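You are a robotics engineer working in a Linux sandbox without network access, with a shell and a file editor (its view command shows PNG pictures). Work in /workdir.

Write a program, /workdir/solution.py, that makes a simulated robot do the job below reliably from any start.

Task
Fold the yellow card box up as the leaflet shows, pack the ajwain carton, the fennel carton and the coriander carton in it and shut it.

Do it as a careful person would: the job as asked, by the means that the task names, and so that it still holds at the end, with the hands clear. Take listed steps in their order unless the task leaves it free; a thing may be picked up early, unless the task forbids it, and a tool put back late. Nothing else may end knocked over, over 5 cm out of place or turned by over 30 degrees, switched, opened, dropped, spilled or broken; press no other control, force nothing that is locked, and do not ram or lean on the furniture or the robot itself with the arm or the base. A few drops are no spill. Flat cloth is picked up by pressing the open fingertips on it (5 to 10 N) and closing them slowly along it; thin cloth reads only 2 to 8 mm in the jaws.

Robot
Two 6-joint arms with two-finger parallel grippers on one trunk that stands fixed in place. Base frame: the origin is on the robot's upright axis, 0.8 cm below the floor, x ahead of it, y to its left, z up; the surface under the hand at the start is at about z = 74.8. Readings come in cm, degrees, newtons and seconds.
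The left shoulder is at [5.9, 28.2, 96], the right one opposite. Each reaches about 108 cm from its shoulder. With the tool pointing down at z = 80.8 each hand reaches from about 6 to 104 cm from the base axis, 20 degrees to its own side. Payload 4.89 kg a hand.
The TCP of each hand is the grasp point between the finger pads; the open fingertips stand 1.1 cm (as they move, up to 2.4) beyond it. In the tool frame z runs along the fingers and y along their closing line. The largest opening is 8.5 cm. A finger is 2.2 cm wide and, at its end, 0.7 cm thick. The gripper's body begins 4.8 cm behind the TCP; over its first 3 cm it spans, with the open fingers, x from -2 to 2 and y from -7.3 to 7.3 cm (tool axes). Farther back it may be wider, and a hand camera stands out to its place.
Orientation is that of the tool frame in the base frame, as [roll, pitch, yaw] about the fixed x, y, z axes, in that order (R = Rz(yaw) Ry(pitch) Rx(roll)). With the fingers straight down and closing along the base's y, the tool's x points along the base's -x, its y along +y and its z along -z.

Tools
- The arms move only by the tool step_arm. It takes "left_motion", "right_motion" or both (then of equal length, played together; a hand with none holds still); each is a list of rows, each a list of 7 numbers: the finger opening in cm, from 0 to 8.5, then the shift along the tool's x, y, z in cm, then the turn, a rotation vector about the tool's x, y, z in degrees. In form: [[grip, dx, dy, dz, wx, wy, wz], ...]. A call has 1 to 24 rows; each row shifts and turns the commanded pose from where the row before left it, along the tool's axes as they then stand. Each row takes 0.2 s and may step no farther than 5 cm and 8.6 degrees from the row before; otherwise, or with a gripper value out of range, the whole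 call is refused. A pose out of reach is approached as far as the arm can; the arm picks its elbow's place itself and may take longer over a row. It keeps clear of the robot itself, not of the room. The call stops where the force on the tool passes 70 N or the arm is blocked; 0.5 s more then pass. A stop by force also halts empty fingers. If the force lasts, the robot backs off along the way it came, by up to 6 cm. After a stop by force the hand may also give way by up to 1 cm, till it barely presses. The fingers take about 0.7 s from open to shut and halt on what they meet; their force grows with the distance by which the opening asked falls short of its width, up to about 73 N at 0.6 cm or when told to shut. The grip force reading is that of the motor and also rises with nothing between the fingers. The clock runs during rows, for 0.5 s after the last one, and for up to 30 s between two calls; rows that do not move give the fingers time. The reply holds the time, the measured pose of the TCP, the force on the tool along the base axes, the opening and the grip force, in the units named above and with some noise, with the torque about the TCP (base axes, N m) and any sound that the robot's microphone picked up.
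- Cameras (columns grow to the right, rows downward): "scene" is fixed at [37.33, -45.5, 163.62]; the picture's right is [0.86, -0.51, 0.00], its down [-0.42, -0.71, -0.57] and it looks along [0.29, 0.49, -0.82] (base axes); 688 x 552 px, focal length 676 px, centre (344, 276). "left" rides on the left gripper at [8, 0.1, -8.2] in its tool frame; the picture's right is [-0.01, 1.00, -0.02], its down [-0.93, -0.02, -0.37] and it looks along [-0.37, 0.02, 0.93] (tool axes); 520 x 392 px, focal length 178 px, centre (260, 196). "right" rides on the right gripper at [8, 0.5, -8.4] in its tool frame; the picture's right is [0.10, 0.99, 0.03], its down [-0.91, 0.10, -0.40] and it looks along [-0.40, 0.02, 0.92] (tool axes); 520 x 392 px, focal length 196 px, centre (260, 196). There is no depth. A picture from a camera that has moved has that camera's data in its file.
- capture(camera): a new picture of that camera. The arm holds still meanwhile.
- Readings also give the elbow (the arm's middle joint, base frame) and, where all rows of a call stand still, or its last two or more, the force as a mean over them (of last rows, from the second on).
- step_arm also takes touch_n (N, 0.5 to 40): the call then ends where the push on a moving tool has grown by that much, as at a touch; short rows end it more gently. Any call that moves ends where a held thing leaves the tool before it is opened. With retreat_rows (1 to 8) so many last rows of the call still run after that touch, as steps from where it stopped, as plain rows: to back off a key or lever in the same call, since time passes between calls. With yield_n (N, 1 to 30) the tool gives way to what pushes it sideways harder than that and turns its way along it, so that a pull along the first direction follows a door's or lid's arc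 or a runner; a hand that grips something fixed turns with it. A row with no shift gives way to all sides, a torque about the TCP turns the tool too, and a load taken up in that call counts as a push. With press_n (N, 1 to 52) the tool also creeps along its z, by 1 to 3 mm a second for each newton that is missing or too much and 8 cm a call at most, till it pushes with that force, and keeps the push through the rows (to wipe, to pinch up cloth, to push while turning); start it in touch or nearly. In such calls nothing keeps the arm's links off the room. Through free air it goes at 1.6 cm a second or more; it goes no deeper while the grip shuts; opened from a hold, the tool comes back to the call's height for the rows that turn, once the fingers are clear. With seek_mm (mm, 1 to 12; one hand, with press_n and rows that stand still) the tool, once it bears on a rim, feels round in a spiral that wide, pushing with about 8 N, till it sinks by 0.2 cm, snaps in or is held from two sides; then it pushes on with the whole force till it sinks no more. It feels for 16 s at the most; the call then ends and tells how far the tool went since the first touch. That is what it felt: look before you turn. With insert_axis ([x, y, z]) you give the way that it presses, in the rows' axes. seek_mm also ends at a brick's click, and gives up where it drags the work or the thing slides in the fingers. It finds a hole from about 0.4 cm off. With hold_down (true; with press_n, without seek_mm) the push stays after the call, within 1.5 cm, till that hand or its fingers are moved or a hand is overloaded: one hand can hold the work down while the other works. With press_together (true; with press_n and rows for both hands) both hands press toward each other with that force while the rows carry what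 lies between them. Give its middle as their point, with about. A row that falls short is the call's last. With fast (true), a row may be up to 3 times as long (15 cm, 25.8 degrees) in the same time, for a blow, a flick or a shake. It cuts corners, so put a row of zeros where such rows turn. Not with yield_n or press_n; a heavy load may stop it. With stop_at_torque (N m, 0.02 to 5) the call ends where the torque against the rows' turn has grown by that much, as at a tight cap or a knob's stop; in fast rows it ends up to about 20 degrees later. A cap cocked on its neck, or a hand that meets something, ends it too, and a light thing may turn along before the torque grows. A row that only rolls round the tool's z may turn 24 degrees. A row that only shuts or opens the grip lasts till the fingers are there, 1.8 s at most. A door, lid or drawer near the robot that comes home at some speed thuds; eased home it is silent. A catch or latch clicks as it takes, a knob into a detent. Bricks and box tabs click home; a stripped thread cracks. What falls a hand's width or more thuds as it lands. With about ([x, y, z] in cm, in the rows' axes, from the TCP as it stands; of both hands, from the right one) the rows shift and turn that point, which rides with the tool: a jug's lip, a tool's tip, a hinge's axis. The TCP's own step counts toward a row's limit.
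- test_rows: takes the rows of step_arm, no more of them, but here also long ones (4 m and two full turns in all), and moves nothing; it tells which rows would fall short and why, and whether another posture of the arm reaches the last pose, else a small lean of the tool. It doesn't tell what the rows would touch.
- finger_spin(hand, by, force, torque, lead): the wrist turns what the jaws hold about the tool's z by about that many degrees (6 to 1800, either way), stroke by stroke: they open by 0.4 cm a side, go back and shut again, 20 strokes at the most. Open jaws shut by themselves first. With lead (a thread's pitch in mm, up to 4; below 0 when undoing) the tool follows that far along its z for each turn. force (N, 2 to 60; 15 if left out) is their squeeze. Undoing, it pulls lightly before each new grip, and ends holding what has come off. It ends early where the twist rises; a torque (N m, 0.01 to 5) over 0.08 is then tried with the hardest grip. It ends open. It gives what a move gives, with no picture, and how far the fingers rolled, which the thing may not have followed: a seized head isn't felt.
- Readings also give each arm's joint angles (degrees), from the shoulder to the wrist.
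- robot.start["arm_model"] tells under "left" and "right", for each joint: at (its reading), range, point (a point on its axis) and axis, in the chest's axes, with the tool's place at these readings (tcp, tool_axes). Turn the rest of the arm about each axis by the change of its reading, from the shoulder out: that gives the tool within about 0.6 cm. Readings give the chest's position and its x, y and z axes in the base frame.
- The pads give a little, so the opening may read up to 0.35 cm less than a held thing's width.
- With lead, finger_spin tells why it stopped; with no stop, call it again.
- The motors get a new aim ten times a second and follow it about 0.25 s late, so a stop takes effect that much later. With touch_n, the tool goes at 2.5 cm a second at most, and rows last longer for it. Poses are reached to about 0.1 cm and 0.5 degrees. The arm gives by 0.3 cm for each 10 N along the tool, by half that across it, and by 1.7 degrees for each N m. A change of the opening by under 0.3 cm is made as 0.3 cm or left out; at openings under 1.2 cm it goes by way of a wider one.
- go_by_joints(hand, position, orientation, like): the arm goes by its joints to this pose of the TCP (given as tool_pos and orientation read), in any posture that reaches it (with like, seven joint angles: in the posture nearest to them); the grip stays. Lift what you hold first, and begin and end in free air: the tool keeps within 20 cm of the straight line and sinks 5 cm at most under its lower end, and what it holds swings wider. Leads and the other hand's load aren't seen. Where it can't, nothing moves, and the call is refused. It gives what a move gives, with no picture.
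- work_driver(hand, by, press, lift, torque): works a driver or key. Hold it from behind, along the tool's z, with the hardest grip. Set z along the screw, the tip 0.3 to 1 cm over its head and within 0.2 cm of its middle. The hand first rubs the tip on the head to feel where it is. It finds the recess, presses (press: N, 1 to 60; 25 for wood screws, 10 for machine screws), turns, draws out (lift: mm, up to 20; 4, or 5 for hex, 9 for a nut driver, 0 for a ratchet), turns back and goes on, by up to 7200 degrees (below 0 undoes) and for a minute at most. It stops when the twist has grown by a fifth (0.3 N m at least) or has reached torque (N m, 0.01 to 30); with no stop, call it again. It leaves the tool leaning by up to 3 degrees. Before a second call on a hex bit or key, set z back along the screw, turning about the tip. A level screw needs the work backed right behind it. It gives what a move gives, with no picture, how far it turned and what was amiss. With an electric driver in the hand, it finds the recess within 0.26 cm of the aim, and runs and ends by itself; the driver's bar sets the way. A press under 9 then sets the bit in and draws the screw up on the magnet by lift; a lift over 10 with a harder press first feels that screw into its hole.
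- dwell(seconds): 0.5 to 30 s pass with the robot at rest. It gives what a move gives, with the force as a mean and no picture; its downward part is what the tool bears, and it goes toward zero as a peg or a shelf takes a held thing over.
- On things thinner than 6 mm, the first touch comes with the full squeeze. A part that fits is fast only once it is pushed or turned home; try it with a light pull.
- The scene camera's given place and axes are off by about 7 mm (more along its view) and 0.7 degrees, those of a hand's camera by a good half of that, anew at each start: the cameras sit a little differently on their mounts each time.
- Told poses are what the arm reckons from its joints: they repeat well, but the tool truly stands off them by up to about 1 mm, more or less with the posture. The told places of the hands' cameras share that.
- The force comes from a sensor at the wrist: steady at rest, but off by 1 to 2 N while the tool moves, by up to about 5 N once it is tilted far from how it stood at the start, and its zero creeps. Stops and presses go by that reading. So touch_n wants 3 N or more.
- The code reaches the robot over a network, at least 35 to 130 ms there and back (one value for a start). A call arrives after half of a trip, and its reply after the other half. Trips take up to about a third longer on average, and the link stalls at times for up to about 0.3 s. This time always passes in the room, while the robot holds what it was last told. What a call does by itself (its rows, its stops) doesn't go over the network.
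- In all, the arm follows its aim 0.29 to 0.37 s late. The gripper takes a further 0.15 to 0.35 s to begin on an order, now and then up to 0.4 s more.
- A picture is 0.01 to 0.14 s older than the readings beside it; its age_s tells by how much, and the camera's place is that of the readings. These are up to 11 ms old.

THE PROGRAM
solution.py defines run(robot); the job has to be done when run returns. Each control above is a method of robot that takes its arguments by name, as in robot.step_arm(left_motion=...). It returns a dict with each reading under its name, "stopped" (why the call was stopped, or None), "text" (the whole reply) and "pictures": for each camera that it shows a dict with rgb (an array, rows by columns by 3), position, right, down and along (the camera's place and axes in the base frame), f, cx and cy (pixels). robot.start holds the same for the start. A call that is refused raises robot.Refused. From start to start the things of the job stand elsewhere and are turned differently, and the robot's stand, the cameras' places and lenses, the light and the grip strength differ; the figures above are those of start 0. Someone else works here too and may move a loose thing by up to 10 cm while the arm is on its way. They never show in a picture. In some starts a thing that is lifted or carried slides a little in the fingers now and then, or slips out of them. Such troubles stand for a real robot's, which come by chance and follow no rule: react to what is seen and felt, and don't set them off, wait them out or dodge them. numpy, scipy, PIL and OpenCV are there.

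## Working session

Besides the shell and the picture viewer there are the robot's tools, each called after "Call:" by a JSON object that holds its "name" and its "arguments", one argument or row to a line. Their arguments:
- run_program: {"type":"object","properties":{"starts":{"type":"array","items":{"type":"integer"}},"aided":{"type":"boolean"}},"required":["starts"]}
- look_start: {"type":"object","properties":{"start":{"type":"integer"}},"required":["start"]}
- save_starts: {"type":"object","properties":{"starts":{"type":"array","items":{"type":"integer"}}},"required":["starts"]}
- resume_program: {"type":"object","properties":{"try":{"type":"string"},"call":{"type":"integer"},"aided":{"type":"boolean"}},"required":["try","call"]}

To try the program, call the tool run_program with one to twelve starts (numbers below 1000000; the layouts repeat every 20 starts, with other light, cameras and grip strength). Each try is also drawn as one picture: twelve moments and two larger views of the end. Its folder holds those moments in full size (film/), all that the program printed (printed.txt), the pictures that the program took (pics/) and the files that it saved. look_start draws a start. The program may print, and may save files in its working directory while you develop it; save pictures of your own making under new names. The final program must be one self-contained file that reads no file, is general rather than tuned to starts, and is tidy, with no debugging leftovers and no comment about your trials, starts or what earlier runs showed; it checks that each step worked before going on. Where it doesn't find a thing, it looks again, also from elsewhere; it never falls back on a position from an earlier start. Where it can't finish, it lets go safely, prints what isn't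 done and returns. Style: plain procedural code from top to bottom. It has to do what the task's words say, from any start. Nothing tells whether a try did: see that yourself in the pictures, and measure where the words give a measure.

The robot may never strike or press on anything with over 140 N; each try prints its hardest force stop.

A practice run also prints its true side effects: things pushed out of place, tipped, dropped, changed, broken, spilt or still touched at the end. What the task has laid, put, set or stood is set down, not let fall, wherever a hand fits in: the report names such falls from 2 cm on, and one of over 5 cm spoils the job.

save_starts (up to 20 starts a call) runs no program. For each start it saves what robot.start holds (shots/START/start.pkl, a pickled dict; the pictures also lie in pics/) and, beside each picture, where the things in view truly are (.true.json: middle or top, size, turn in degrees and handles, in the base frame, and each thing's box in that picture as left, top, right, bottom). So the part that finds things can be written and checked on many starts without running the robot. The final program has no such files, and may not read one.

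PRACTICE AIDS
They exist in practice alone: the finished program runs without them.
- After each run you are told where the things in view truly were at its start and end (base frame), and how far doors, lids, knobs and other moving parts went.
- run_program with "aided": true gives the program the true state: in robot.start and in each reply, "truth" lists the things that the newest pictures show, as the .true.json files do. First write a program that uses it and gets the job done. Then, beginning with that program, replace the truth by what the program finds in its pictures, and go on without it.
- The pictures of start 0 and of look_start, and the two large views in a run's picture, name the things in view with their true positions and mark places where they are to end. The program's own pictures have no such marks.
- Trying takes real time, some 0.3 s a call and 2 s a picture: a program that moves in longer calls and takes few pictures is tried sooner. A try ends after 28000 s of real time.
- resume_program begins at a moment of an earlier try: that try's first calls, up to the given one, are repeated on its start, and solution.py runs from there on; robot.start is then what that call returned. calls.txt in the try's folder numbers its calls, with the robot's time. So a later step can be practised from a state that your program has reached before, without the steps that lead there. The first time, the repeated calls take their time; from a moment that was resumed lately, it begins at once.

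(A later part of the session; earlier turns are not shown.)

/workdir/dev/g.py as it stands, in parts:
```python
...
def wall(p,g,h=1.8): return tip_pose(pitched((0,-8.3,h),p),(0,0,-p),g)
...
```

Call:
{"name": "run_program", "arguments": {
  "starts": [0,1,2,3,6,7],
  "aided": true
}}

```text
start 0: the program ran to its end; ended at 529 s after 273 calls; force stops 0; side effects: none; picture: runs/051_start0/film.png
truly, at the start (base frame, cm): yellow card box middle [68.0, 10.9, 74.9], turned -12.0 degrees; ajwain carton middle [63.7, -15.2, 75.9], turned 126.0 degrees; yellow card box inside top [68.0, 11.0, 75.1], turned -12.0 degrees; fennel carton middle [72.9, -29.4, 75.9], turned 29.0 degrees; coriander carton middle [61.8, -26.1, 75.9], turned -106.0 degrees; yellow card box lid middle [72.5, 32.0, 74.9], turned to 0.0 degrees (shut 90.0, open 0.0); yellow card box back wall middle [70.3, 21.7, 74.9], turned to -0.0 degrees (shut 90.0, open 0.0); yellow card box left lid wing middle [62.2, 34.5, 74.9], turned to 0.0 degrees (shut 90.0, open 0.0); yellow card box left back ear middle [59.0, 24.1, 74.9], turned to 0.0 degrees (shut 90.0, open 0.0); yellow card box lid flap middle [74.6, 41.9, 74.9], turned to 0.0 degrees (shut 90.0, open 0.0); yellow card box right lid wing middle [82.9, 30.1, 74.9], turned to 0.0 degrees (shut 90.0, open 0.0); yellow card box right back ear middle [81.6, 19.2, 74.9], turned to 0.0 degrees (shut 90.0, open 0.0); yellow card box left side middle [56.7, 13.3, 74.9], turned to 0.0 degrees (shut 90.0, open 0.0); yellow card box right side middle [79.3, 8.5, 74.9], turned to 0.0 degrees (shut 90.0, open 0.0); yellow card box front wall middle [65.7, 0.0, 74.9], turned to -0.0 degrees (shut 90.0, open 0.0); yellow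 card box left front ear middle [54.3, 2.3, 74.9], turned to -0.0 degrees (shut 90.0, open 0.0)
truly, at the end (base frame, cm): yellow card box wall top middle [67.8, 5.3, 79.7], turned to 89.9 degrees (shut 90.0, open 0.0); yellow card box front wall middle [67.8, 5.0, 77.3], turned to 89.4 degrees (shut 90.0, open 0.0); yellow card box inner wall middle [67.8, 5.7, 77.4], turned to 89.3 degrees (shut 90.0, open 0.0); yellow card box lid middle [67.1, 14.2, 79.4], turned to 93.1 degrees (shut 90.0, open 0.0); yellow card box back wall middle [66.6, 22.3, 77.3], turned to 89.2 degrees (shut 90.0, open 0.0); yellow card box left lid wing middle [58.5, 13.4, 77.5], turned to 89.7 degrees (shut 90.0, open 0.0); yellow card box left side middle [58.0, 13.0, 77.3], turned to 89.8 degrees (shut 90.0, open 0.0); yellow card box right side middle [76.3, 14.3, 77.3], turned to 89.5 degrees (shut 90.0, open 0.0); leaflet middle [103.4, 5.1, 88.0], turned -99.0 degrees
truly, parts that move: yellow card box lid turns from 90 (shut) to 0 (open) degrees: 0 at the start, -1.1 to 93.1 on the way, 93.1 at the end; yellow card box back wall turns from 90 (shut) to 0 (open) degrees: -0 at the start, -0 to 90.5 on the way, 89.2 at the end; yellow card box left lid wing turns from 90 (shut) to 0 (open) degrees: 0 at the start, -0.6 to 151.7 on the way, 89.7 at the end; yellow card box left back ear turns from 90 (shut) to 0 (open) degrees: 0 at the start, -2.6 to 137.1 on the way, 89.5 at the end; yellow card box lid flap turns from 90 (shut) to 0 (open) degrees: 0 at the start, -36.9 to 107.9 on the way, 86.9 at the end; yellow card box right lid wing turns from 90 (shut) to 0 (open) degrees: 0 at the start, 0 to 151.7 on the way, 89.3 at the end; yellow card box right back ear turns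 from 90 (shut) to 0 (open) degrees: 0 at the start, -2.4 to 136.2 on the way, 89.5 at the end; yellow card box left side turns from 90 (shut) to 0 (open) degrees: 0 at the start, 0 to 135.7 on the way, 89.8 at the end

start 1: the program ran to its end; ended at 534 s after 271 calls; force stops 0; side effects: none; picture: runs/051_start1/film.png
truly, at the start (base frame, cm): yellow card box middle [62.5, 1.1, 73.2], turned -3.0 degrees; ajwain carton middle [60.8, -36.2, 74.1], turned -145.0 degrees; yellow card box inside top [62.5, 1.2, 73.4], turned -3.0 degrees; fennel carton middle [51.7, -32.6, 74.1], turned 45.0 degrees; coriander carton middle [75.1, -25.5, 74.1], turned 135.0 degrees; yellow card box left side middle [51.0, 1.7, 73.2], turned to 0.0 degrees (shut 90.0, open 0.0); yellow card box left back ear middle [51.6, 12.7, 73.2], turned to 0.0 degrees (shut 90.0, open 0.0); yellow card box back wall middle [63.2, 12.1, 73.2], turned to -0.0 degrees (shut 90.0, open 0.0); yellow card box left front ear middle [50.3, -9.5, 73.2], turned to -0.0 degrees (shut 90.0, open 0.0); yellow card box front wall middle [61.8, -10.0, 73.2], turned to -0.0 degrees (shut 90.0, open 0.0); yellow card box wall top middle [61.7, -12.7, 73.2], turned to -0.0 degrees (shut 90.0, open 0.0); yellow card box right side middle [74.0, 0.4, 73.2], turned to 0.0 degrees (shut 90.0, open 0.0); yellow card box inner wall middle [61.5, -15.4, 73.2], turned to 0.0 degrees (shut 90.0, open 0.0); yellow card box left lid wing middle [53.3, 23.6, 73.2], turned to 0.0 degrees (shut 90.0, open 0.0); yellow card box right back ear middle [74.7, 11.4, 73.2], turned to 0.0 degrees (shut 90.0, open 0.0); yellow card box lid middle [63.8, 22.6, 73.2], turned to 0.0 degrees (shut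 90.0, open 0.0)
truly, at the end (base frame, cm): yellow card box middle [61.0, 2.8, 73.2], turned -4.0 degrees; ajwain carton middle [66.7, 3.4, 74.4], turned -95.0 degrees; yellow card box inside top [61.0, 3.0, 73.4], turned -4.0 degrees; fennel carton middle [55.3, 4.2, 74.4], turned 87.0 degrees; coriander carton middle [61.0, 3.9, 74.4], turned -94.0 degrees; yellow card box lid middle [61.7, 12.6, 84.9], turned to 52.6 degrees (shut 90.0, open 0.0); yellow card box lid flap middle [61.4, 9.3, 94.1], turned to 35.9 degrees (shut 90.0, open 0.0); yellow card box right lid wing middle [70.2, 10.1, 84.8], turned to 89.2 degrees (shut 90.0, open 0.0); yellow card box wall top middle [60.4, -5.5, 78.0], turned to 89.2 degrees (shut 90.0, open 0.0); yellow card box front wall middle [60.3, -5.8, 75.6], turned to 89.4 degrees (shut 90.0, open 0.0); yellow card box inner wall middle [60.4, -5.1, 75.7], turned to 90.0 degrees (shut 90.0, open 0.0); yellow card box left lid wing middle [52.8, 11.4, 84.8], turned to 88.9 degrees (shut 90.0, open 0.0); yellow card box back wall middle [61.7, 13.0, 75.1], turned to 50.7 degrees (shut 90.0, open 0.0); yellow card box right back ear middle [68.0, 10.8, 75.6], turned to 86.7 degrees (shut 90.0, open 0.0); yellow card box left back ear middle [55.1, 11.7, 75.6], turned to 86.8 degrees (shut 90.0, open 0.0); yellow card box left side middle [51.8, 3.5, 75.6], turned to 89.7 degrees (shut 90.0, open 0.0)
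truly, parts that move: yellow card box left side turns from 90 (shut) to 0 (open) degrees: 0 at the start, 0 to 135.3 on the way, 89.7 at the end; yellow card box left back ear turns from 90 (shut) to 0 (open) degrees: 0 at the start, -1.9 to 136.9 on the way, 86.8 at the end; yellow card box back wall turns from 90 (shut) to 0 (open) degrees: -0 at the start, -0 to 90.5 on the way, 50.7 at the end; yellow card box left front ear turns from 90 (shut) to 0 (open) degrees: -0 at the start, -1.9 to 136 on the way, 89.6 at the end; yellow card box front wall turns from 90 (shut) to 0 (open) degrees: -0 at the start, -0 to 96 on the way, 89.4 at the end; yellow card box wall top turns from 90 (shut) to 0 (open) degrees: -0 at the start, -0.2 to 98.5 on the way, 89.2 at the end; yellow card box right side turns from 90 (shut) to 0 (open) degrees: 0 at the start, 0 to 134.5 on the way, 89.6 at the end; yellow card box inner wall turns from 90 (shut) to 0 (open) degrees: 0 at the start, 0 to 109.8 on the way, 90 at the end

start 2: the program ran to its end; ended at 562 s after 295 calls; force stops 0; side effects: none; picture: runs/051_start2/film.png
truly, at the start (base frame, cm): yellow card box middle [67.1, 8.4, 74.1], turned 5.0 degrees; ajwain carton middle [85.9, -13.4, 75.1], turned -97.0 degrees; yellow card box inside top [67.0, 8.5, 74.3], turned 5.0 degrees; fennel carton middle [56.3, -16.0, 75.1], turned -95.0 degrees; coriander carton middle [71.3, -16.1, 75.1], turned -121.0 degrees; yellow card box left back ear middle [54.7, 18.5, 74.1], turned to 0.0 degrees (shut 90.0, open 0.0); yellow card box left lid wing middle [54.8, 29.4, 74.1], turned to 0.0 degrees (shut 90.0, open 0.0); yellow card box back wall middle [66.2, 19.4, 74.1], turned to -0.0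 degrees (shut 90.0, open 0.0); yellow card box lid middle [65.4, 29.9, 74.1], turned to 0.0 degrees (shut 90.0, open 0.0); yellow card box left side middle [55.5, 7.5, 74.1], turned to 0.0 degrees (shut 90.0, open 0.0); yellow card box lid flap middle [64.6, 40.0, 74.1], turned to 0.0 degrees (shut 90.0, open 0.0); yellow card box right back ear middle [77.7, 20.3, 74.1], turned to 0.0 degrees (shut 90.0, open 0.0); yellow card box right lid wing middle [75.9, 31.1, 74.1], turned to 0.0 degrees (shut 90.0, open 0.0); yellow card box left front ear middle [56.4, -3.7, 74.1], turned to -0.0 degrees (shut 90.0, open 0.0); yellow card box right side middle [78.6, 9.3, 74.1], turned to 0.0 degrees (shut 90.0, open 0.0); yellow card box front wall middle [67.9, -2.7, 74.1], turned to -0.0 degrees (shut 90.0, open 0.0)
truly, at the end (base frame, cm): yellow card box middle [68.2, 10.0, 74.1], turned 5.0 degrees; ajwain carton middle [73.9, 11.3, 75.4], turned -86.0 degrees; yellow card box inside top [68.2, 10.1, 74.3], turned 5.0 degrees; fennel carton middle [62.4, 10.2, 75.4], turned -84.0 degrees; coriander carton middle [68.1, 10.9, 75.4], turned -85.0 degrees; yellow card box lid middle [67.3, 19.7, 85.8], turned to 52.8 degrees (shut 90.0, open 0.0); yellow card box lid flap middle [67.6, 16.2, 95.0], turned to 35.1 degrees (shut 90.0, open 0.0); yellow card box right lid wing middle [76.2, 18.6, 85.6], turned to 89.1 degrees (shut 90.0, open 0.0); yellow card box wall top middle [68.9, 1.6, 79.0], turned to 82.6 degrees (shut 90.0, open 0.0); yellow card box front wall middle [68.9, 1.3, 76.5], turned to 89.5 degrees (shut 90.0, open 0.0); yellow card box inner wall middle [68.9, 2.0, 76.6], turned to 96.5 degrees (shut 90.0, open 0.0); yellow card box left lid wing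 middle [58.8, 17.0, 85.6], turned to 89.7 degrees (shut 90.0, open 0.0); yellow card box back wall middle [67.3, 20.1, 76.0], turned to 51.0 degrees (shut 90.0, open 0.0); yellow card box right back ear middle [73.8, 19.0, 76.5], turned to 87.2 degrees (shut 90.0, open 0.0); yellow card box left back ear middle [61.0, 17.8, 76.5], turned to 87.0 degrees (shut 90.0, open 0.0); yellow card box right side middle [77.3, 10.8, 76.5], turned to 90.1 degrees (shut 90.0, open 0.0)
truly, parts that move: yellow card box left back ear turns from 90 (shut) to 0 (open) degrees: 0 at the start, -1.3 to 138.6 on the way, 87 at the end; yellow card box left lid wing turns from 90 (shut) to 0 (open) degrees: 0 at the start, -0.2 to 151.8 on the way, 89.7 at the end; yellow card box back wall turns from 90 (shut) to 0 (open) degrees: -0 at the start, -0 to 90.5 on the way, 51 at the end; yellow card box lid turns from 90 (shut) to 0 (open) degrees: 0 at the start, -1.4 to 87.6 on the way, 52.8 at the end; yellow card box left side turns from 90 (shut) to 0 (open) degrees: 0 at the start, 0 to 134.9 on the way, 89.9 at the end; yellow card box lid flap turns from 90 (shut) to 0 (open) degrees: 0 at the start, -39.1 to 107.6 on the way, 35.1 at the end; yellow card box right back ear turns from 90 (shut) to 0 (open) degrees: 0 at the start, -2.7 to 134.8 on the way, 87.2 at the end; yellow card box right lid wing turns from 90 (shut) to 0 (open) degrees: 0 at the start, -0.7 to 150.8 on the way, 89.1 at the end

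start 3: the program ran to its end; ended at 622 s after 335 calls; force stops 0; side effects: none; picture: runs/051_start3/film.png
truly, at the start (base frame, cm): yellow card box middle [75.7, 17.5, 74.8], turned 4.0 degrees; ajwain carton middle [57.1, -14.6, 75.8], turned 77.0 degrees; yellow card box inside top [75.7, 17.6, 75.0], turned 4.0 degrees; fennel carton middle [68.4, -11.8, 75.8], turned -6.0 degrees; coriander carton middle [90.4, -15.9, 75.8], turned -146.0 degrees; yellow card box left back ear middle [63.5, 27.8, 74.8], turned to 0.0 degrees (shut 90.0, open 0.0); yellow card box left side middle [64.2, 16.8, 74.8], turned to 0.0 degrees (shut 90.0, open 0.0); yellow card box left front ear middle [64.9, 5.5, 74.8], turned to -0.0 degrees (shut 90.0, open 0.0); yellow card box left lid wing middle [63.8, 38.7, 74.8], turned to 0.0 degrees (shut 90.0, open 0.0); yellow card box inner wall middle [76.8, 1.0, 74.8], turned to 0.0 degrees (shut 90.0, open 0.0); yellow card box back wall middle [75.0, 28.5, 74.8], turned to -0.0 degrees (shut 90.0, open 0.0); yellow card box wall top middle [76.6, 3.7, 74.8], turned to -0.0 degrees (shut 90.0, open 0.0); yellow card box front wall middle [76.4, 6.4, 74.8], turned to -0.0 degrees (shut 90.0, open 0.0); yellow card box lid middle [74.4, 39.1, 74.8], turned to 0.0 degrees (shut 90.0, open 0.0)
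truly, at the end (base frame, cm): yellow card box middle [73.3, 6.8, 74.8], turned 12.0 degrees; ajwain carton middle [78.6, 8.8, 76.1], turned 100.0 degrees; yellow card box inside top [73.3, 7.0, 75.0], turned 12.0 degrees; fennel carton middle [67.6, 6.5, 76.1], turned 102.0 degrees; coriander carton middle [73.1, 7.8, 76.1], turned -79.0 degrees; yellow card box lid middle [71.3, 16.4, 86.5], turned to 52.5 degrees (shut 90.0, open 0.0); yellow card box lid flap middle [72.0, 13.1, 95.6], turned to 39.0 degrees (shut 90.0, open 0.0); yellow card box right lid wing middle [80.2, 16.4, 86.4], turned to 89.3 degrees (shut 90.0, open 0.0); yellow card box wall top middle [75.0, -1.3, 79.6], turned to 89.2 degrees (shut 90.0, open 0.0); yellow card box front wall middle [75.1, -1.7, 77.2], turned to 89.4 degrees (shut 90.0, open 0.0); yellow card box left lid wing middle [63.1, 12.8, 86.4], turned to 88.9 degrees (shut 90.0, open 0.0); yellow card box back wall middle [71.2, 16.8, 76.7], turned to 50.8 degrees (shut 90.0, open 0.0); yellow card box right back ear middle [77.9, 16.4, 77.2], turned to 87.2 degrees (shut 90.0, open 0.0); yellow card box left back ear middle [65.2, 13.8, 77.2], turned to 87.0 degrees (shut 90.0, open 0.0); yellow card box left side middle [64.3, 4.9, 77.2], turned to 90.0 degrees (shut 90.0, open 0.0); yellow card box right side middle [82.2, 8.7, 77.2], turned to 90.2 degrees (shut 90.0, open 0.0)
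truly, parts that move: yellow card box left back ear turns from 90 (shut) to 0 (open) degrees: 0 at the start, 0 to 135.9 on the way, 87 at the end; yellow card box left side turns from 90 (shut) to 0 (open) degrees: 0 at the start, 0 to 133.1 on the way, 90 at the end; yellow card box left front ear turns from 90 (shut) to 0 (open) degrees: -0 at the start, -0 to 137.1 on the way, 89.6 at the end; yellow card box left lid wing turns from 90 (shut) to 0 (open) degrees: 0 at the start, -0.3 to 150.4 on the way, 88.9 at the end; yellow card box inner wall turns from 90 (shut) to 0 (open) degrees: 0 at the start, 0 to 108.7 on the way, 89.9 at the end; yellow card box back wall turns from 90 (shut) to 0 (open) degrees: -0 at the start, -0.1 to 90.5 on the way, 50.8 at the end; yellow card box wall top turns from 90 (shut) to 0 (open) degrees: -0 at the start, -0.2 to 98.3 on the way, 89.2 at the end; yellow card box front wall turns from 90 (shut) to 0 (open) degrees: -0 at the start, -0 to 96.3 on the way, 89.4 at the end

start 6: the program ran to its end; ended at 566 s after 290 calls; force stops 0; side effects: none; picture: runs/051_start6/film.png
truly, at the start (base frame, cm): yellow card box middle [66.5, 5.5, 74.7], turned -4.0 degrees; ajwain carton middle [66.1, -24.1, 75.7], turned -17.0 degrees; yellow card box inside top [66.5, 5.7, 74.9], turned -4.0 degrees; fennel carton middle [48.3, -14.8, 75.7], turned -10.0 degrees; coriander carton middle [76.2, -17.0, 75.7], turned 58.0 degrees; yellow card box left side middle [55.0, 6.4, 74.7], turned to 0.0 degrees (shut 90.0, open 0.0); yellow card box left back ear middle [55.9, 17.4, 74.7], turned to 0.0 degrees (shut 90.0, open 0.0); yellow card box back wall middle [67.4, 16.6, 74.7], turned to -0.0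 degrees (shut 90.0, open 0.0); yellow card box left front ear middle [54.2, -4.8, 74.7], turned to -0.0 degrees (shut 90.0, open 0.0); yellow card box left lid wing middle [57.7, 28.2, 74.7], turned to 0.0 degrees (shut 90.0, open 0.0); yellow card box front wall middle [65.7, -5.5, 74.7], turned to -0.0 degrees (shut 90.0, open 0.0); yellow card box lid middle [68.2, 27.1, 74.7], turned to 0.0 degrees (shut 90.0, open 0.0); yellow card box wall top middle [65.5, -8.2, 74.7], turned to -0.0 degrees (shut 90.0, open 0.0); yellow card box inner wall middle [65.3, -10.9, 74.7], turned to 0.0 degrees (shut 90.0, open 0.0); yellow card box right side middle [78.1, 4.6, 74.7], turned to 0.0 degrees (shut 90.0, open 0.0); yellow card box right back ear middle [78.9, 15.6, 74.7], turned to 0.0 degrees (shut 90.0, open 0.0)
truly, at the end (base frame, cm): yellow card box middle [66.5, 7.0, 74.7], turned 4.0 degrees; ajwain carton middle [72.2, 8.5, 76.0], turned 93.0 degrees; yellow card box inside top [66.5, 7.2, 74.9], turned 4.0 degrees; fennel carton middle [61.1, 7.5, 76.0], turned 95.0 degrees; coriander carton middle [66.6, 7.8, 76.0], turned 94.0 degrees; yellow card box lid middle [65.9, 16.8, 86.4], turned to 52.5 degrees (shut 90.0, open 0.0); yellow card box lid flap middle [66.1, 13.3, 95.5], turned to 38.3 degrees (shut 90.0, open 0.0); yellow card box wall top middle [67.0, -1.3, 79.6], turned to 82.4 degrees (shut 90.0, open 0.0); yellow card box right lid wing middle [74.7, 15.5, 86.3], turned to 89.6 degrees (shut 90.0, open 0.0); yellow card box front wall middle [67.1, -1.6, 77.1], turned to 89.5 degrees (shut 90.0, open 0.0); yellow card box inner wall middle [67.0, -0.9, 77.2], turned to 96.7 degrees (shut 90.0, open 0.0); yellow card box left lid wing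 middle [57.3, 14.3, 86.3], turned to 89.6 degrees (shut 90.0, open 0.0); yellow card box back wall middle [65.8, 17.2, 76.6], turned to 51.1 degrees (shut 90.0, open 0.0); yellow card box right back ear middle [72.4, 15.9, 77.1], turned to 87.4 degrees (shut 90.0, open 0.0); yellow card box left back ear middle [59.5, 15.1, 77.1], turned to 87.0 degrees (shut 90.0, open 0.0); yellow card box right side middle [75.6, 7.6, 77.1], turned to 90.4 degrees (shut 90.0, open 0.0)
truly, parts that move: yellow card box left side turns from 90 (shut) to 0 (open) degrees: 0 at the start, 0 to 135.2 on the way, 89.9 at the end; yellow card box left back ear turns from 90 (shut) to 0 (open) degrees: 0 at the start, -1.7 to 137.4 on the way, 87 at the end; yellow card box back wall turns from 90 (shut) to 0 (open) degrees: -0 at the start, -0.1 to 90.5 on the way, 51.1 at the end; yellow card box left front ear turns from 90 (shut) to 0 (open) degrees: -0 at the start, -1.7 to 135.6 on the way, 89.6 at the end; yellow card box left lid wing turns from 90 (shut) to 0 (open) degrees: 0 at the start, -0.1 to 151.5 on the way, 89.6 at the end; yellow card box front wall turns from 90 (shut) to 0 (open) degrees: -0 at the start, -0 to 96.3 on the way, 89.5 at the end; yellow card box lid turns from 90 (shut) to 0 (open) degrees: 0 at the start, -1.2 to 87.4 on the way, 52.5 at the end; yellow card box wall top turns from 90 (shut) to 0 (open) degrees: -0 at the start, -0.2 to 98.5 on the way, 82.4 at the end

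start 7: the program ran to its end; ended at 240 s after 135 calls; force stops 0; side effects: seed box is still touched; picture: runs/051_start7/film.png
truly, at the start (base frame, cm): yellow card box middle [68.3, 8.0, 74.8], turned -17.0 degrees; ajwain carton middle [50.0, -15.7, 75.7], turned -168.0 degrees; yellow card box inside top [68.4, 8.2, 74.9], turned -17.0 degrees; fennel carton middle [57.3, -42.6, 75.7], turned -62.0 degrees; coriander carton middle [64.8, -33.4, 75.7], turned -177.0 degrees; yellow card box left side middle [57.3, 11.4, 74.8], turned to 0.0 degrees (shut 90.0, open 0.0); yellow card box left front ear middle [54.0, 0.7, 74.8], turned to -0.0 degrees (shut 90.0, open 0.0); yellow card box left back ear middle [60.5, 22.0, 74.8], turned to 0.0 degrees (shut 90.0, open 0.0); yellow card box front wall middle [65.1, -2.6, 74.8], turned to -0.0 degrees (shut 90.0, open 0.0); yellow card box back wall middle [71.6, 18.6, 74.8], turned to -0.0 degrees (shut 90.0, open 0.0); yellow card box wall top middle [64.3, -5.2, 74.8], turned to -0.0 degrees (shut 90.0, open 0.0); yellow card box inner wall middle [63.5, -7.8, 74.8], turned to 0.0 degrees (shut 90.0, open 0.0); yellow card box left lid wing middle [64.7, 32.1, 74.8], turned to 0.0 degrees (shut 90.0, open 0.0); yellow card box right side middle [79.4, 4.6, 74.8], turned to 0.0 degrees (shut 90.0, open 0.0); yellow card box lid middle [74.7, 28.7, 74.8], turned to 0.0 degrees (shut 90.0, open 0.0); yellow card box right front ear middle [76.1, -6.1, 74.8], turned to -0.0 degrees (shut 90.0, open 0.0)
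truly, at the end (base frame, cm): yellow card box middle [63.9, 8.9, 74.8], turned 6.0 degrees; ajwain carton middle [50.0, -15.7, 75.7], turned -168.0 degrees; yellow card box inside top [63.9, 9.0, 74.9], turned 6.0 degrees; coriander carton middle [64.8, -33.4, 75.7], turned -177.0 degrees; yellow card box back wall middle [62.8, 19.9, 74.8], turned to 0.0 degrees (shut 90.0, open 0.0); yellow card box left back ear middle [55.8, 17.2, 77.7], turned to 72.3 degrees (shut 90.0, open 0.0); yellow card box right back ear middle [70.3, 18.8, 77.8], turned to 69.4 degrees (shut 90.0, open 0.0); yellow card box left side middle [54.3, 7.9, 77.1], turned to 76.9 degrees (shut 90.0, open 0.0); yellow card box right side middle [73.7, 9.9, 77.1], turned to 73.8 degrees (shut 90.0, open 0.0); yellow card box left front ear middle [57.9, -1.2, 77.7], turned to 69.0 degrees (shut 90.0, open 0.0); yellow card box right front ear middle [72.0, 0.3, 77.8], turned to 69.4 degrees (shut 90.0, open 0.0); yellow card box front wall middle [65.1, -2.2, 74.8], turned to 0.9 degrees (shut 90.0, open 0.0); yellow card box wall top middle [65.3, -4.9, 74.9], turned to -0.1 degrees (shut 90.0, open 0.0); yellow card box inner wall middle [65.6, -7.6, 74.9], turned to 0.1 degrees (shut 90.0, open 0.0); yellow card box lid middle [61.7, 30.4, 74.8], turned to -0.0 degrees (shut 90.0, open 0.0); yellow card box left lid wing middle [51.2, 29.6, 74.8], turned to 0.0 degrees (shut 90.0, open 0.0)
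truly, parts that move: yellow card box left side turns from 90 (shut) to 0 (open) degrees: 0 at the start, 0 to 135.8 on the way, 76.9 at the end; yellow card box left front ear turns from 90 (shut) to 0 (open) degrees: -0 at the start, -2.7 to 136 on the way, 69 at the end; yellow card box left back ear turns from 90 (shut) to 0 (open) degrees: 0 at the start, -2.7 to 136.8 on the way, 72.3 at the end; yellow card box front wall turns from 90 (shut) to 0 (open) degrees: -0 at the start, -0 to 0.9 on the way, 0.9 at the end; yellow card box back wall turns from 90 (shut) to 0 (open) degrees: -0 at the start, -0 to -0 on the way, 0 at the end; yellow card box wall top turns from 90 (shut) to 0 (open) degrees: -0 at the start, -0.6 to -0 on the way, -0.1 at the end; yellow card box inner wall turns from 90 (shut) to 0 (open) degrees: 0 at the start, -0.7 to 0.1 on the way, 0.1 at the end; yellow card box left lid wing turns from 90 (shut) to 0 (open) degrees: 0 at the start, 0 to 0 on the way, 0 at the end
```

```bash
cd /workdir; for s in 0 1 2 3 6; do echo "--- $s"; sed -n '/scan flap/,+1p;/== 9/,$p' runs/051_start$s/log.txt | grep -v " [AB] r\|swing\|hold r"| cut -c1-150; done;  for s in 0 1 2 3 6 7; do echo "--- $s"; sed -n '/== 5/,/side held/p' runs/051_start$s/log.txt | cut -c1-150; done; grep CHEAT runs/051*/log.txt
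```

```text
--- 0
  scan flap 56:109 55:108
368 look27 box a0.78 at 67.0,14.1,5 err -0.1 -0.0 0.0 -0.2 f55/56
== 9 shut the lid t=468.2
472 look37 box a0.66 at 67.0,14.2,5 err -0.0 0.1 0.0 -0.1
482 58 l -3.05 3.15 8.87 g6.1 F2,1,1 l=55 | 0.1 -0.3 -0.4
484 free l -3.04 3.16 8.94 g6.1 F2,1,1  | 0.1 -0.3 0.1
488 look38 box a0.56 at 67.2,13.7,4 err 0.0 -0.0 0.0 -0.7 bw90/90 l70/69 f54/56
491 pushed l -3.23 2.76 7.41 g6.1 F1,3,2 l=71 f=103 | -0.0 0.1 0.6
492 73 l -3.03 2.22 7.19 g6.1 F1,4,3  | 0.0 0.1 0.1
492 77 l -2.99 2.03 6.91 g6.1 F2,3,4 l=76 f=99 | 0.0 0.1 0.1
493 80 l -2.99 1.98 6.58 g6.1 F1,3,4 l=79 f=96 | 0.0 0.1 0.1
496 90 l -3.06 1.74 5.23 g6.1 F1,1,4 l=93 f=87 | 0.0 -0.0 0.1
  scan lid 88:101 96:93
507 look39 box a0.70 at 67.1,13.6,4 err -0.1 -0.0 0.0 -0.0 l88/93
529 later r 0.02 -13.89 13.96 g8.5 F0,0,-1  | 0.1 0.0 0.0
== done t=529.0
fw=89 wt=90 iw=89 bw=89 l=93 fs=90 ns=90 nW=90
--- 1
  scan flap 55:117 55:118
366 look27 box a0.80 at 60.9,2.0,-4 err 0.0 0.1 -0.0 -0.1 f54/55
== 9 shut the lid t=465.6
470 look37 box a0.71 at 60.9,2.0,-4 err -0.0 0.1 -0.0 -0.1
479 58 l -3.09 3.13 8.90 g6.0 F-1,1,3 l=56 | 0.0 -0.2 -0.4
481 free l -3.08 3.15 8.89 g6.0 F0,1,3  | 0.0 -0.3 -0.4
485 look38 box a0.64 at 60.9,1.5,-4 err 0.0 -0.1 -0.0 -0.2 bw91/90 l69/70 f56/55
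496 pushed l -3.19 2.70 7.34 g6.0 F0,2,2 l=75 f=71 | -0.0 1.6 0.2
497 73 l -3.15 2.12 7.03 g6.0 F0,1,1 l=78 f=66 | -0.0 1.5 0.2
498 77 l -3.07 1.98 6.62 g6.0 F-0,0,2 l=81 f=59 | -0.0 1.5 0.1
498 80 l -3.13 1.83 6.35 g6.0 F1,1,3 l=83 | -0.1 1.4 -0.1
501 90 l -3.05 1.74 5.72 g6.1 F-1,0,15 l=87 f=22 | 0.0 1.4 -0.1
  scan lid 86:29 11:61
512 look39 box a0.60 at 60.9,3.0,-4 err -0.1 0.1 -0.0 0.4 l11/53
  CHEAT back wall 50.7
  CHEAT lid 52.6
  CHEAT flap 35.9
534 later r -0.10 -15.30 13.84 g8.5 F-0,-0,-0 bw=51 l=53 f=36 fbe=87 nbe=87 | 0.1 -0.1 -0.4
== done t=534.2
fw=89 wt=89 iw=90 bw=51 l=53 f=36 fbe=87 fW=89 ns=90 nbe=87 nW=89
--- 2
  scan flap 59:115 60:121
409 look33 box a0.76 at 68.2,9.0,6 err -0.0 0.0 -0.1 -0.2 f59/56
== 9 shut the lid t=492.9
497 look41 box a0.71 at 68.2,9.0,7 err -0.0 0.0 -0.1 0.1
507 58 l -3.03 2.98 8.88 g6.0 F1,3,2 l=56 | 0.1 -0.2 -0.4
509 free l -3.06 2.97 8.88 g6.0 F1,3,2  | 0.0 -0.3 -0.4
513 look42 box a0.69 at 68.2,8.5,6 err 0.0 -0.1 -0.1 0.3 bw91/90 l70/71 f59/56
524 pushed l -3.11 2.57 7.27 g6.0 F0,2,1 l=76 f=68 | 0.1 1.6 -0.7
524 73 l -3.01 1.93 7.11 g6.0 F0,3,1 f=64 | 0.1 1.7 -0.8
525 77 l -3.07 1.82 6.70 g6.0 F-0,2,1 l=81 f=58 | 0.0 1.6 -0.9
526 80 l -3.03 1.73 6.37 g6.0 F-1,2,2 l=83 | 0.1 1.6 -1.1
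529 90 l -3.02 1.63 5.74 g6.1 F-2,3,15 l=87 f=23 | 0.1 1.5 -1.1
  scan lid 91:34 9:68
540 look43 box a0.63 at 67.8,10.0,5 err -0.4 0.1 -0.1 0.2 l9/53
  CHEAT back wall 51.0
  CHEAT lid 52.8
  CHEAT flap 35.1
562 later r 0.45 -15.56 13.80 g8.5 F-0,1,-0 bw=51 l=53 f=35 fbe=87 nbe=87 | 0.4 -0.1 -0.2
== done t=562.0
fw=90 wt=83 iw=96 bw=51 l=53 f=35 fs=90 fbe=87 fW=89 nbe=87 nW=90
--- 3
  scan flap 54:106 60:109
463 look38 box a0.75 at 73.3,6.7,13 err -0.1 -0.1 -0.0 -0.2 f55/55
== 9 shut the lid t=560.7
565 look46 box a0.66 at 73.2,6.8,13 err -0.1 0.1 -0.0 -0.4
574 58 l -3.11 3.02 8.94 g6.0 F-1,2,2 l=55 | 0.1 -0.3 -0.4
576 free l -3.11 3.00 8.92 g6.0 F-1,1,2  | 0.1 -0.4 -0.5
580 look47 box a0.52 at 73.3,6.2,12 err -0.1 -0.1 -0.0 0.1 bw89/90 l67/70 f55/55
583 pushed l -3.07 2.71 7.37 g6.0 F-1,1,2 l=74 f=64 | 0.1 1.3 -0.5
584 73 l -3.10 1.79 6.65 g6.0 F-2,0,1 l=81 f=59 | 0.1 1.0 -1.1
585 77 l -3.11 1.71 6.27 g6.0 F-1,1,2 l=83 f=56 | 0.1 1.0 -1.3
586 80 l -3.10 1.62 6.03 g6.0 F-1,-1,4 f=46 | 0.1 1.0 -1.3
588 90 l -3.09 1.56 5.74 g6.1 F-2,2,14 l=87 f=25 | 0.2 1.0 -1.2
  scan lid 91:34 17:63
600 look48 box a0.63 at 73.1,6.9,12 err -0.2 0.0 -0.0 0.3 l17/52
  CHEAT back wall 50.8
  CHEAT lid 52.5
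  CHEAT flap 39.0
622 later r 0.02 -14.59 13.98 g8.5 F-1,0,0 bw=51 l=52 f=39 fbe=87 nbe=87 | 0.2 -0.1 -0.3
== done t=621.7
fw=89 wt=89 bw=51 l=52 f=39 fs=90 fbe=87 fW=89 ns=90 nbe=87 nW=89
--- 6
  scan flap 54:111 55:117
405 look32 box a0.77 at 66.7,7.2,5 err -0.0 0.0 -0.1 -0.2 f54/54
== 9 shut the lid t=497.6
502 look40 box a0.69 at 66.5,7.2,5 err -0.0 0.1 -0.1 0.0
511 58 l -3.17 2.85 8.84 g6.0 F-0,1,2 l=57 | 0.0 -0.2 -0.5
513 free l -3.19 2.82 8.84 g6.0 F-0,0,2  | -0.0 -0.3 -0.2
517 look41 box a0.69 at 66.6,6.7,5 err 0.0 -0.0 -0.1 0.2 bw90/90 l71/71 f51/54
527 pushed l -3.21 2.53 7.38 g6.0 F-1,2,3 l=73 f=87 | 0.0 0.7 -0.5
528 73 l -3.23 1.93 7.20 g6.0 F-0,3,4  | 0.0 0.6 -0.8
529 77 l -3.22 1.82 7.12 g6.0 F-2,4,12 f=85 | 0.0 0.6 -0.8
530 80 l -3.18 1.81 7.10 g6.0 F-1,4,17  | 0.0 0.6 -1.0
533 90 l -3.19 1.48 5.70 g6.0 F-1,2,16 l=87 f=25 | 0.1 0.5 -0.8
  scan lid 91:32 20:64
544 look42 box a0.64 at 66.4,7.2,4 err -0.1 0.1 -0.1 -0.0 l20/52
  CHEAT back wall 51.1
  CHEAT lid 52.5
566 later r 0.29 -14.55 13.96 g8.5 F-1,-0,-0 bw=51 l=52 f=38 fbe=87 nbe=87 | 0.0 -0.1 0.0
== done t=565.9
fw=90 wt=82 iw=97 bw=51 l=52 f=38 fs=90 fbe=87 fW=90 nbe=87 nW=90
--- 0
== 5 fold the front t=164.1
168 table r 0.06 -19.49 0.06 g7.5 F0,2,1 nfe=69 | 0.1 0.0 -0.1
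170 edge r -0.05 -18.68 0.04 g7.6 F-0,-6,2  | 0.1 0.0 -0.1
173 lifted r -0.04 -14.73 7.59 g7.6 F2,-3,2 fw=38 wt=16 iw=13 | 0.1 0.0 -0.1
175 off r -0.04 -16.15 8.18 g7.5 F1,3,-0 fw=13 wt=2 iw=0 | 0.1 0.0 -0.1
179 tipped r -0.04 -2.06 7.77 g5.6 F1,-0,6 fw=97 wt=37 iw=14 fs=70 ffe=115 ns=70 nfe=115 | 0.1 0.0 -0.1
  scan front wall 43:9 52:25
183 look20 box a0.44 at 68.5,11.3,-13 err -0.6 0.5 0.0 0.1 fw52/48 wt6/15
STOP stopped in row 2 (left hand): the held thing left the tool; the comman
194 look21 box a0.56 at 68.9,10.8,-13 err -0.1 0.0 0.0 -0.4 fw52/48 wt9/15
202 side held l 9.23 2.50 2.22 g0.3 F-0,1,15 fw=44 wt=15 iw=1 fs=90 ffe=87 nfe=69 | 0.1 0.1 0.1
--- 1
== 5 fold the front t=164.8
169 table r 0.07 -19.48 0.10 g7.6 F1,-0,1 nfe=69 | -0.0 -0.0 -0.3
171 edge r 0.05 -18.72 0.07 g7.6 F1,-6,1  | -0.0 -0.0 -0.3
174 lifted r 0.06 -14.76 7.68 g7.6 F-1,-4,3 fw=40 wt=13 iw=12 | 0.0 0.0 -0.1
175 off r -0.01 -16.11 8.20 g7.5 F0,1,1 fw=14 wt=-0 iw=0 ns=74 | 0.0 0.0 -0.1
180 tipped r 0.05 -2.12 7.72 g5.6 F1,-2,6 fw=96 wt=40 iw=14 fs=73 ffe=113 nfe=112 | 0.0 0.0 -0.1
  scan front wall 44:25 55:25
183 look20 box a0.43 at 62.7,1.4,-4 err -0.4 0.4 -0.0 -0.0 fw45/47 wt18/17
STOP stopped in row 2 (left hand): the held thing left the tool; the comman
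194 look21 box a0.67 at 63.1,1.1,-4 err -0.0 0.1 -0.0 -0.1 fw46/47 wt20/17
202 side held l 9.19 2.47 2.26 g0.3 F-0,1,9 fw=45 wt=17 iw=1 fs=90 ffe=87 nfe=70 | -0.0 0.0 -0.3
--- 2
== 5 fold the front t=212.5
217 table r 0.00 -19.42 0.18 g7.5 F-1,-0,1 nfe=70 | 0.0 -0.0 -0.1
218 edge r 0.04 -18.77 0.16 g7.6 F0,-6,0  | 0.0 -0.0 -0.1
222 lifted r 0.01 -14.83 7.79 g7.6 F-1,-3,3 fw=40 wt=13 iw=12 | 0.1 0.0 -0.2
223 off r -0.01 -16.08 8.22 g7.5 F-1,1,0 fw=14 wt=-0 iw=0 | 0.1 0.0 -0.2
227 tipped r 0.03 -2.13 7.78 g5.6 F-2,-1,6 fw=96 wt=40 iw=14 ffe=114 ns=72 nfe=114 | 0.1 0.0 -0.4
  scan front wall 43:22 58:37
232 look26 box a0.53 at 67.6,8.4,3 err -0.4 0.0 -0.1 -0.5 fw58/47 wt-0/17
  CHEAT wall top 16.8
STOP stopped in row 2 (left hand): the held thing left the tool; the comman
238 look27 box a0.68 at 68.0,8.6,4 err -0.0 0.0 -0.1 0.0 fw50/47 wt13/17
246 side held l 9.18 2.51 2.34 g0.3 F-2,2,10 fw=45 wt=17 iw=1 fs=90 ffe=87 nfe=70 | 0.1 -0.0 -0.3
--- 3
== 5 fold the front t=245.0
250 table r 0.06 -19.45 0.03 g7.6 F-1,-0,2 nfe=70 | 0.1 -0.0 -0.1
251 edge r 0.04 -18.72 0.04 g7.6 F-1,-6,1  | 0.1 -0.0 0.0
254 lifted r -0.09 -14.55 7.56 g7.5 F-1,-1,0  | 0.2 0.1 -0.1
256 off r -0.05 -16.13 8.18 g7.5 F-1,-0,0  | 0.2 0.1 -0.1
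260 tipped r -0.05 -2.08 7.55 g5.5 F-1,-0,0  | 0.2 0.1 -0.1
  scan front wall 39:28 2:65
264 look30 box a0.73 at 73.2,11.4,-3 err -0.2 0.0 -0.0 -0.2 fw2/1 wt-0/0
268 table r 0.07 -19.44 0.05 g7.6 F-1,-0,2  | 0.2 -0.0 0.2
270 edge r -0.03 -18.74 0.03 g7.6 F-0,-6,2  | 0.2 -0.0 0.2
274 lifted r -0.03 -14.76 7.64 g7.6 F-1,-6,3 fw=40 wt=13 iw=12 | 0.2 0.0 0.2
275 off r -0.01 -16.10 8.20 g7.5 F-1,-1,0 fw=14 wt=-0 iw=0 | 0.2 0.0 0.2
279 tipped r 0.04 -2.09 7.77 g5.6 F-2,-2,6 fw=96 wt=39 iw=14 ffe=113 ns=72 nfe=113 | 0.2 0.0 0.2
  scan front wall 45:31 55:32
283 look31 box a0.47 at 73.0,11.7,-3 err -0.4 0.3 -0.0 -0.2 fw46/48 wt17/16
STOP stopped in row 2 (left hand): the held thing left the tool; the comman
290 look32 box a0.61 at 73.3,11.5,-3 err -0.0 0.0 -0.0 -0.0 fw37/47 wt17/16
297 side held l 9.21 2.39 2.20 g0.3 F-4,-0,13 fw=45 wt=16 iw=1 fs=90 ffe=87 nfe=70 | 0.0 -0.1 -0.2
--- 6
== 5 fold the front t=207.3
212 table r 0.02 -19.54 0.15 g7.5 F-1,-1,2 nfe=69 | 0.0 0.0 -0.1
213 edge r 0.01 -18.66 0.18 g7.6 F1,-6,1  | 0.0 0.0 -0.1
217 lifted r 0.00 -14.72 7.71 g7.6 F-0,-6,3 fw=38 wt=15 iw=13 | 0.0 0.1 -0.1
218 off r 0.04 -16.02 8.21 g7.5 F-0,-1,1 fw=14 wt=-0 iw=0 ns=74 | 0.0 0.1 -0.1
222 tipped r -0.01 -2.08 7.73 g5.6 F1,-3,6 fw=96 wt=40 iw=14 fs=72 ffe=114 nfe=113 | 0.0 0.1 -0.1
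  scan front wall 44:30 56:29
226 look25 box a0.51 at 65.7,5.9,5 err -0.1 0.0 -0.1 0.1 fw41/47 wt28/17
STOP stopped in row 2 (left hand): the held thing left the tool; the comman
233 look26 box a0.61 at 65.7,6.0,4 err -0.1 0.0 -0.1 -0.0 fw33/47 wt28/17
241 side held l 9.21 2.48 2.34 g0.3 F0,-1,8 fw=45 wt=17 iw=1 fs=90 ffe=87 nfe=70 | 0.1 0.0 -0.0
--- 7
== 5 fold the front t=181.4
186 table r 0.10 -19.41 0.02 g7.5 F-1,-0,2 nfe=69 | 0.0 0.0 0.1
187 edge r 0.02 -18.69 0.05 g7.6 F0,-5,1  | 0.0 0.0 0.1
191 lifted r -0.04 -14.52 7.54 g7.5 F-0,-0,-1  | 0.0 0.0 0.1
192 off r -0.02 -16.06 8.28 g7.5 F-1,-0,0  | 0.0 0.0 0.1
196 tipped r -0.08 -2.10 7.52 g5.5 F-0,-0,-0  | 0.0 0.0 0.1
  scan front wall 41:27 3:67
200 look22 box a0.69 at 63.9,8.8,6 err -0.0 -0.0 -0.0 -0.2 fw2/1 wt-5/-1
205 table r -0.02 -19.44 0.05 g7.5 F-2,-0,1  | 0.0 0.0 0.2
206 edge r 0.05 -18.68 0.06 g7.6 F0,-5,1  | 0.0 0.0 0.2
210 lifted r -0.04 -14.55 7.48 g7.5 F-0,-0,-1  | 0.0 0.0 0.2
211 off r 0.01 -16.14 8.23 g7.5 F-1,-0,-1  | 0.0 0.0 0.2
216 tipped r 0.02 -2.18 7.57 g5.5 F-1,-1,-0  | 0.0 0.0 0.2
  scan front wall 40:24 5:62
219 look23 box a0.69 at 63.9,8.8,6 err 0.0 -0.1 -0.0 -0.2 fw4/1 wt-8/-1
224 table r 0.01 -19.49 0.04 g7.5 F-1,-1,2  | -0.0 0.1 0.2
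225 edge r 0.06 -18.65 0.05 g7.6 F-0,-5,1  | -0.0 0.1 0.2
229 lifted r 0.02 -14.53 7.44 g7.5 F-1,-0,-1  | -0.0 0.1 0.2
230 off r 0.04 -16.09 8.21 g7.5 F-1,-0,-0  | -0.0 0.1 0.2
234 tipped r 0.06 -2.11 7.49 g5.5 F-0,-0,-0  | -0.0 0.1 0.2
  scan front wall 42:30 6:68
239 look24 box a0.73 at 63.9,8.8,6 err 0.0 -0.1 -0.0 -0.3 fw5/1 wt-9/-0
FAIL RuntimeError('the front wall does not stay folded') ['fold_front:1103', 'insist:975']
239 end l 0.00 2.02 0.84 g3.3 F-2,1,43  | -0.0 0.1 0.3
239 end r 0.01 -13.13 17.06 g8.5 F-1,-0,-0  | -0.0 0.1 0.3
runs/051_start1/log.txt:  CHEAT back wall 50.7
runs/051_start1/log.txt:  CHEAT lid 52.6
runs/051_start1/log.txt:  CHEAT flap 35.9
runs/051_start2/log.txt:  CHEAT wall top 16.8
runs/051_start2/log.txt:  CHEAT back wall 51.0
runs/051_start2/log.txt:  CHEAT lid 52.8
runs/051_start2/log.txt:  CHEAT flap 35.1
runs/051_start3/log.txt:  CHEAT back wall 50.8
runs/051_start3/log.txt:  CHEAT lid 52.5
runs/051_start3/log.txt:  CHEAT flap 39.0
runs/051_start6/log.txt:  CHEAT back wall 51.1
runs/051_start6/log.txt:  CHEAT lid 52.5
```

```bash
cd /workdir
./lk 51 6:26 3:32 2:26 0:20
```

```text
(no output)
```

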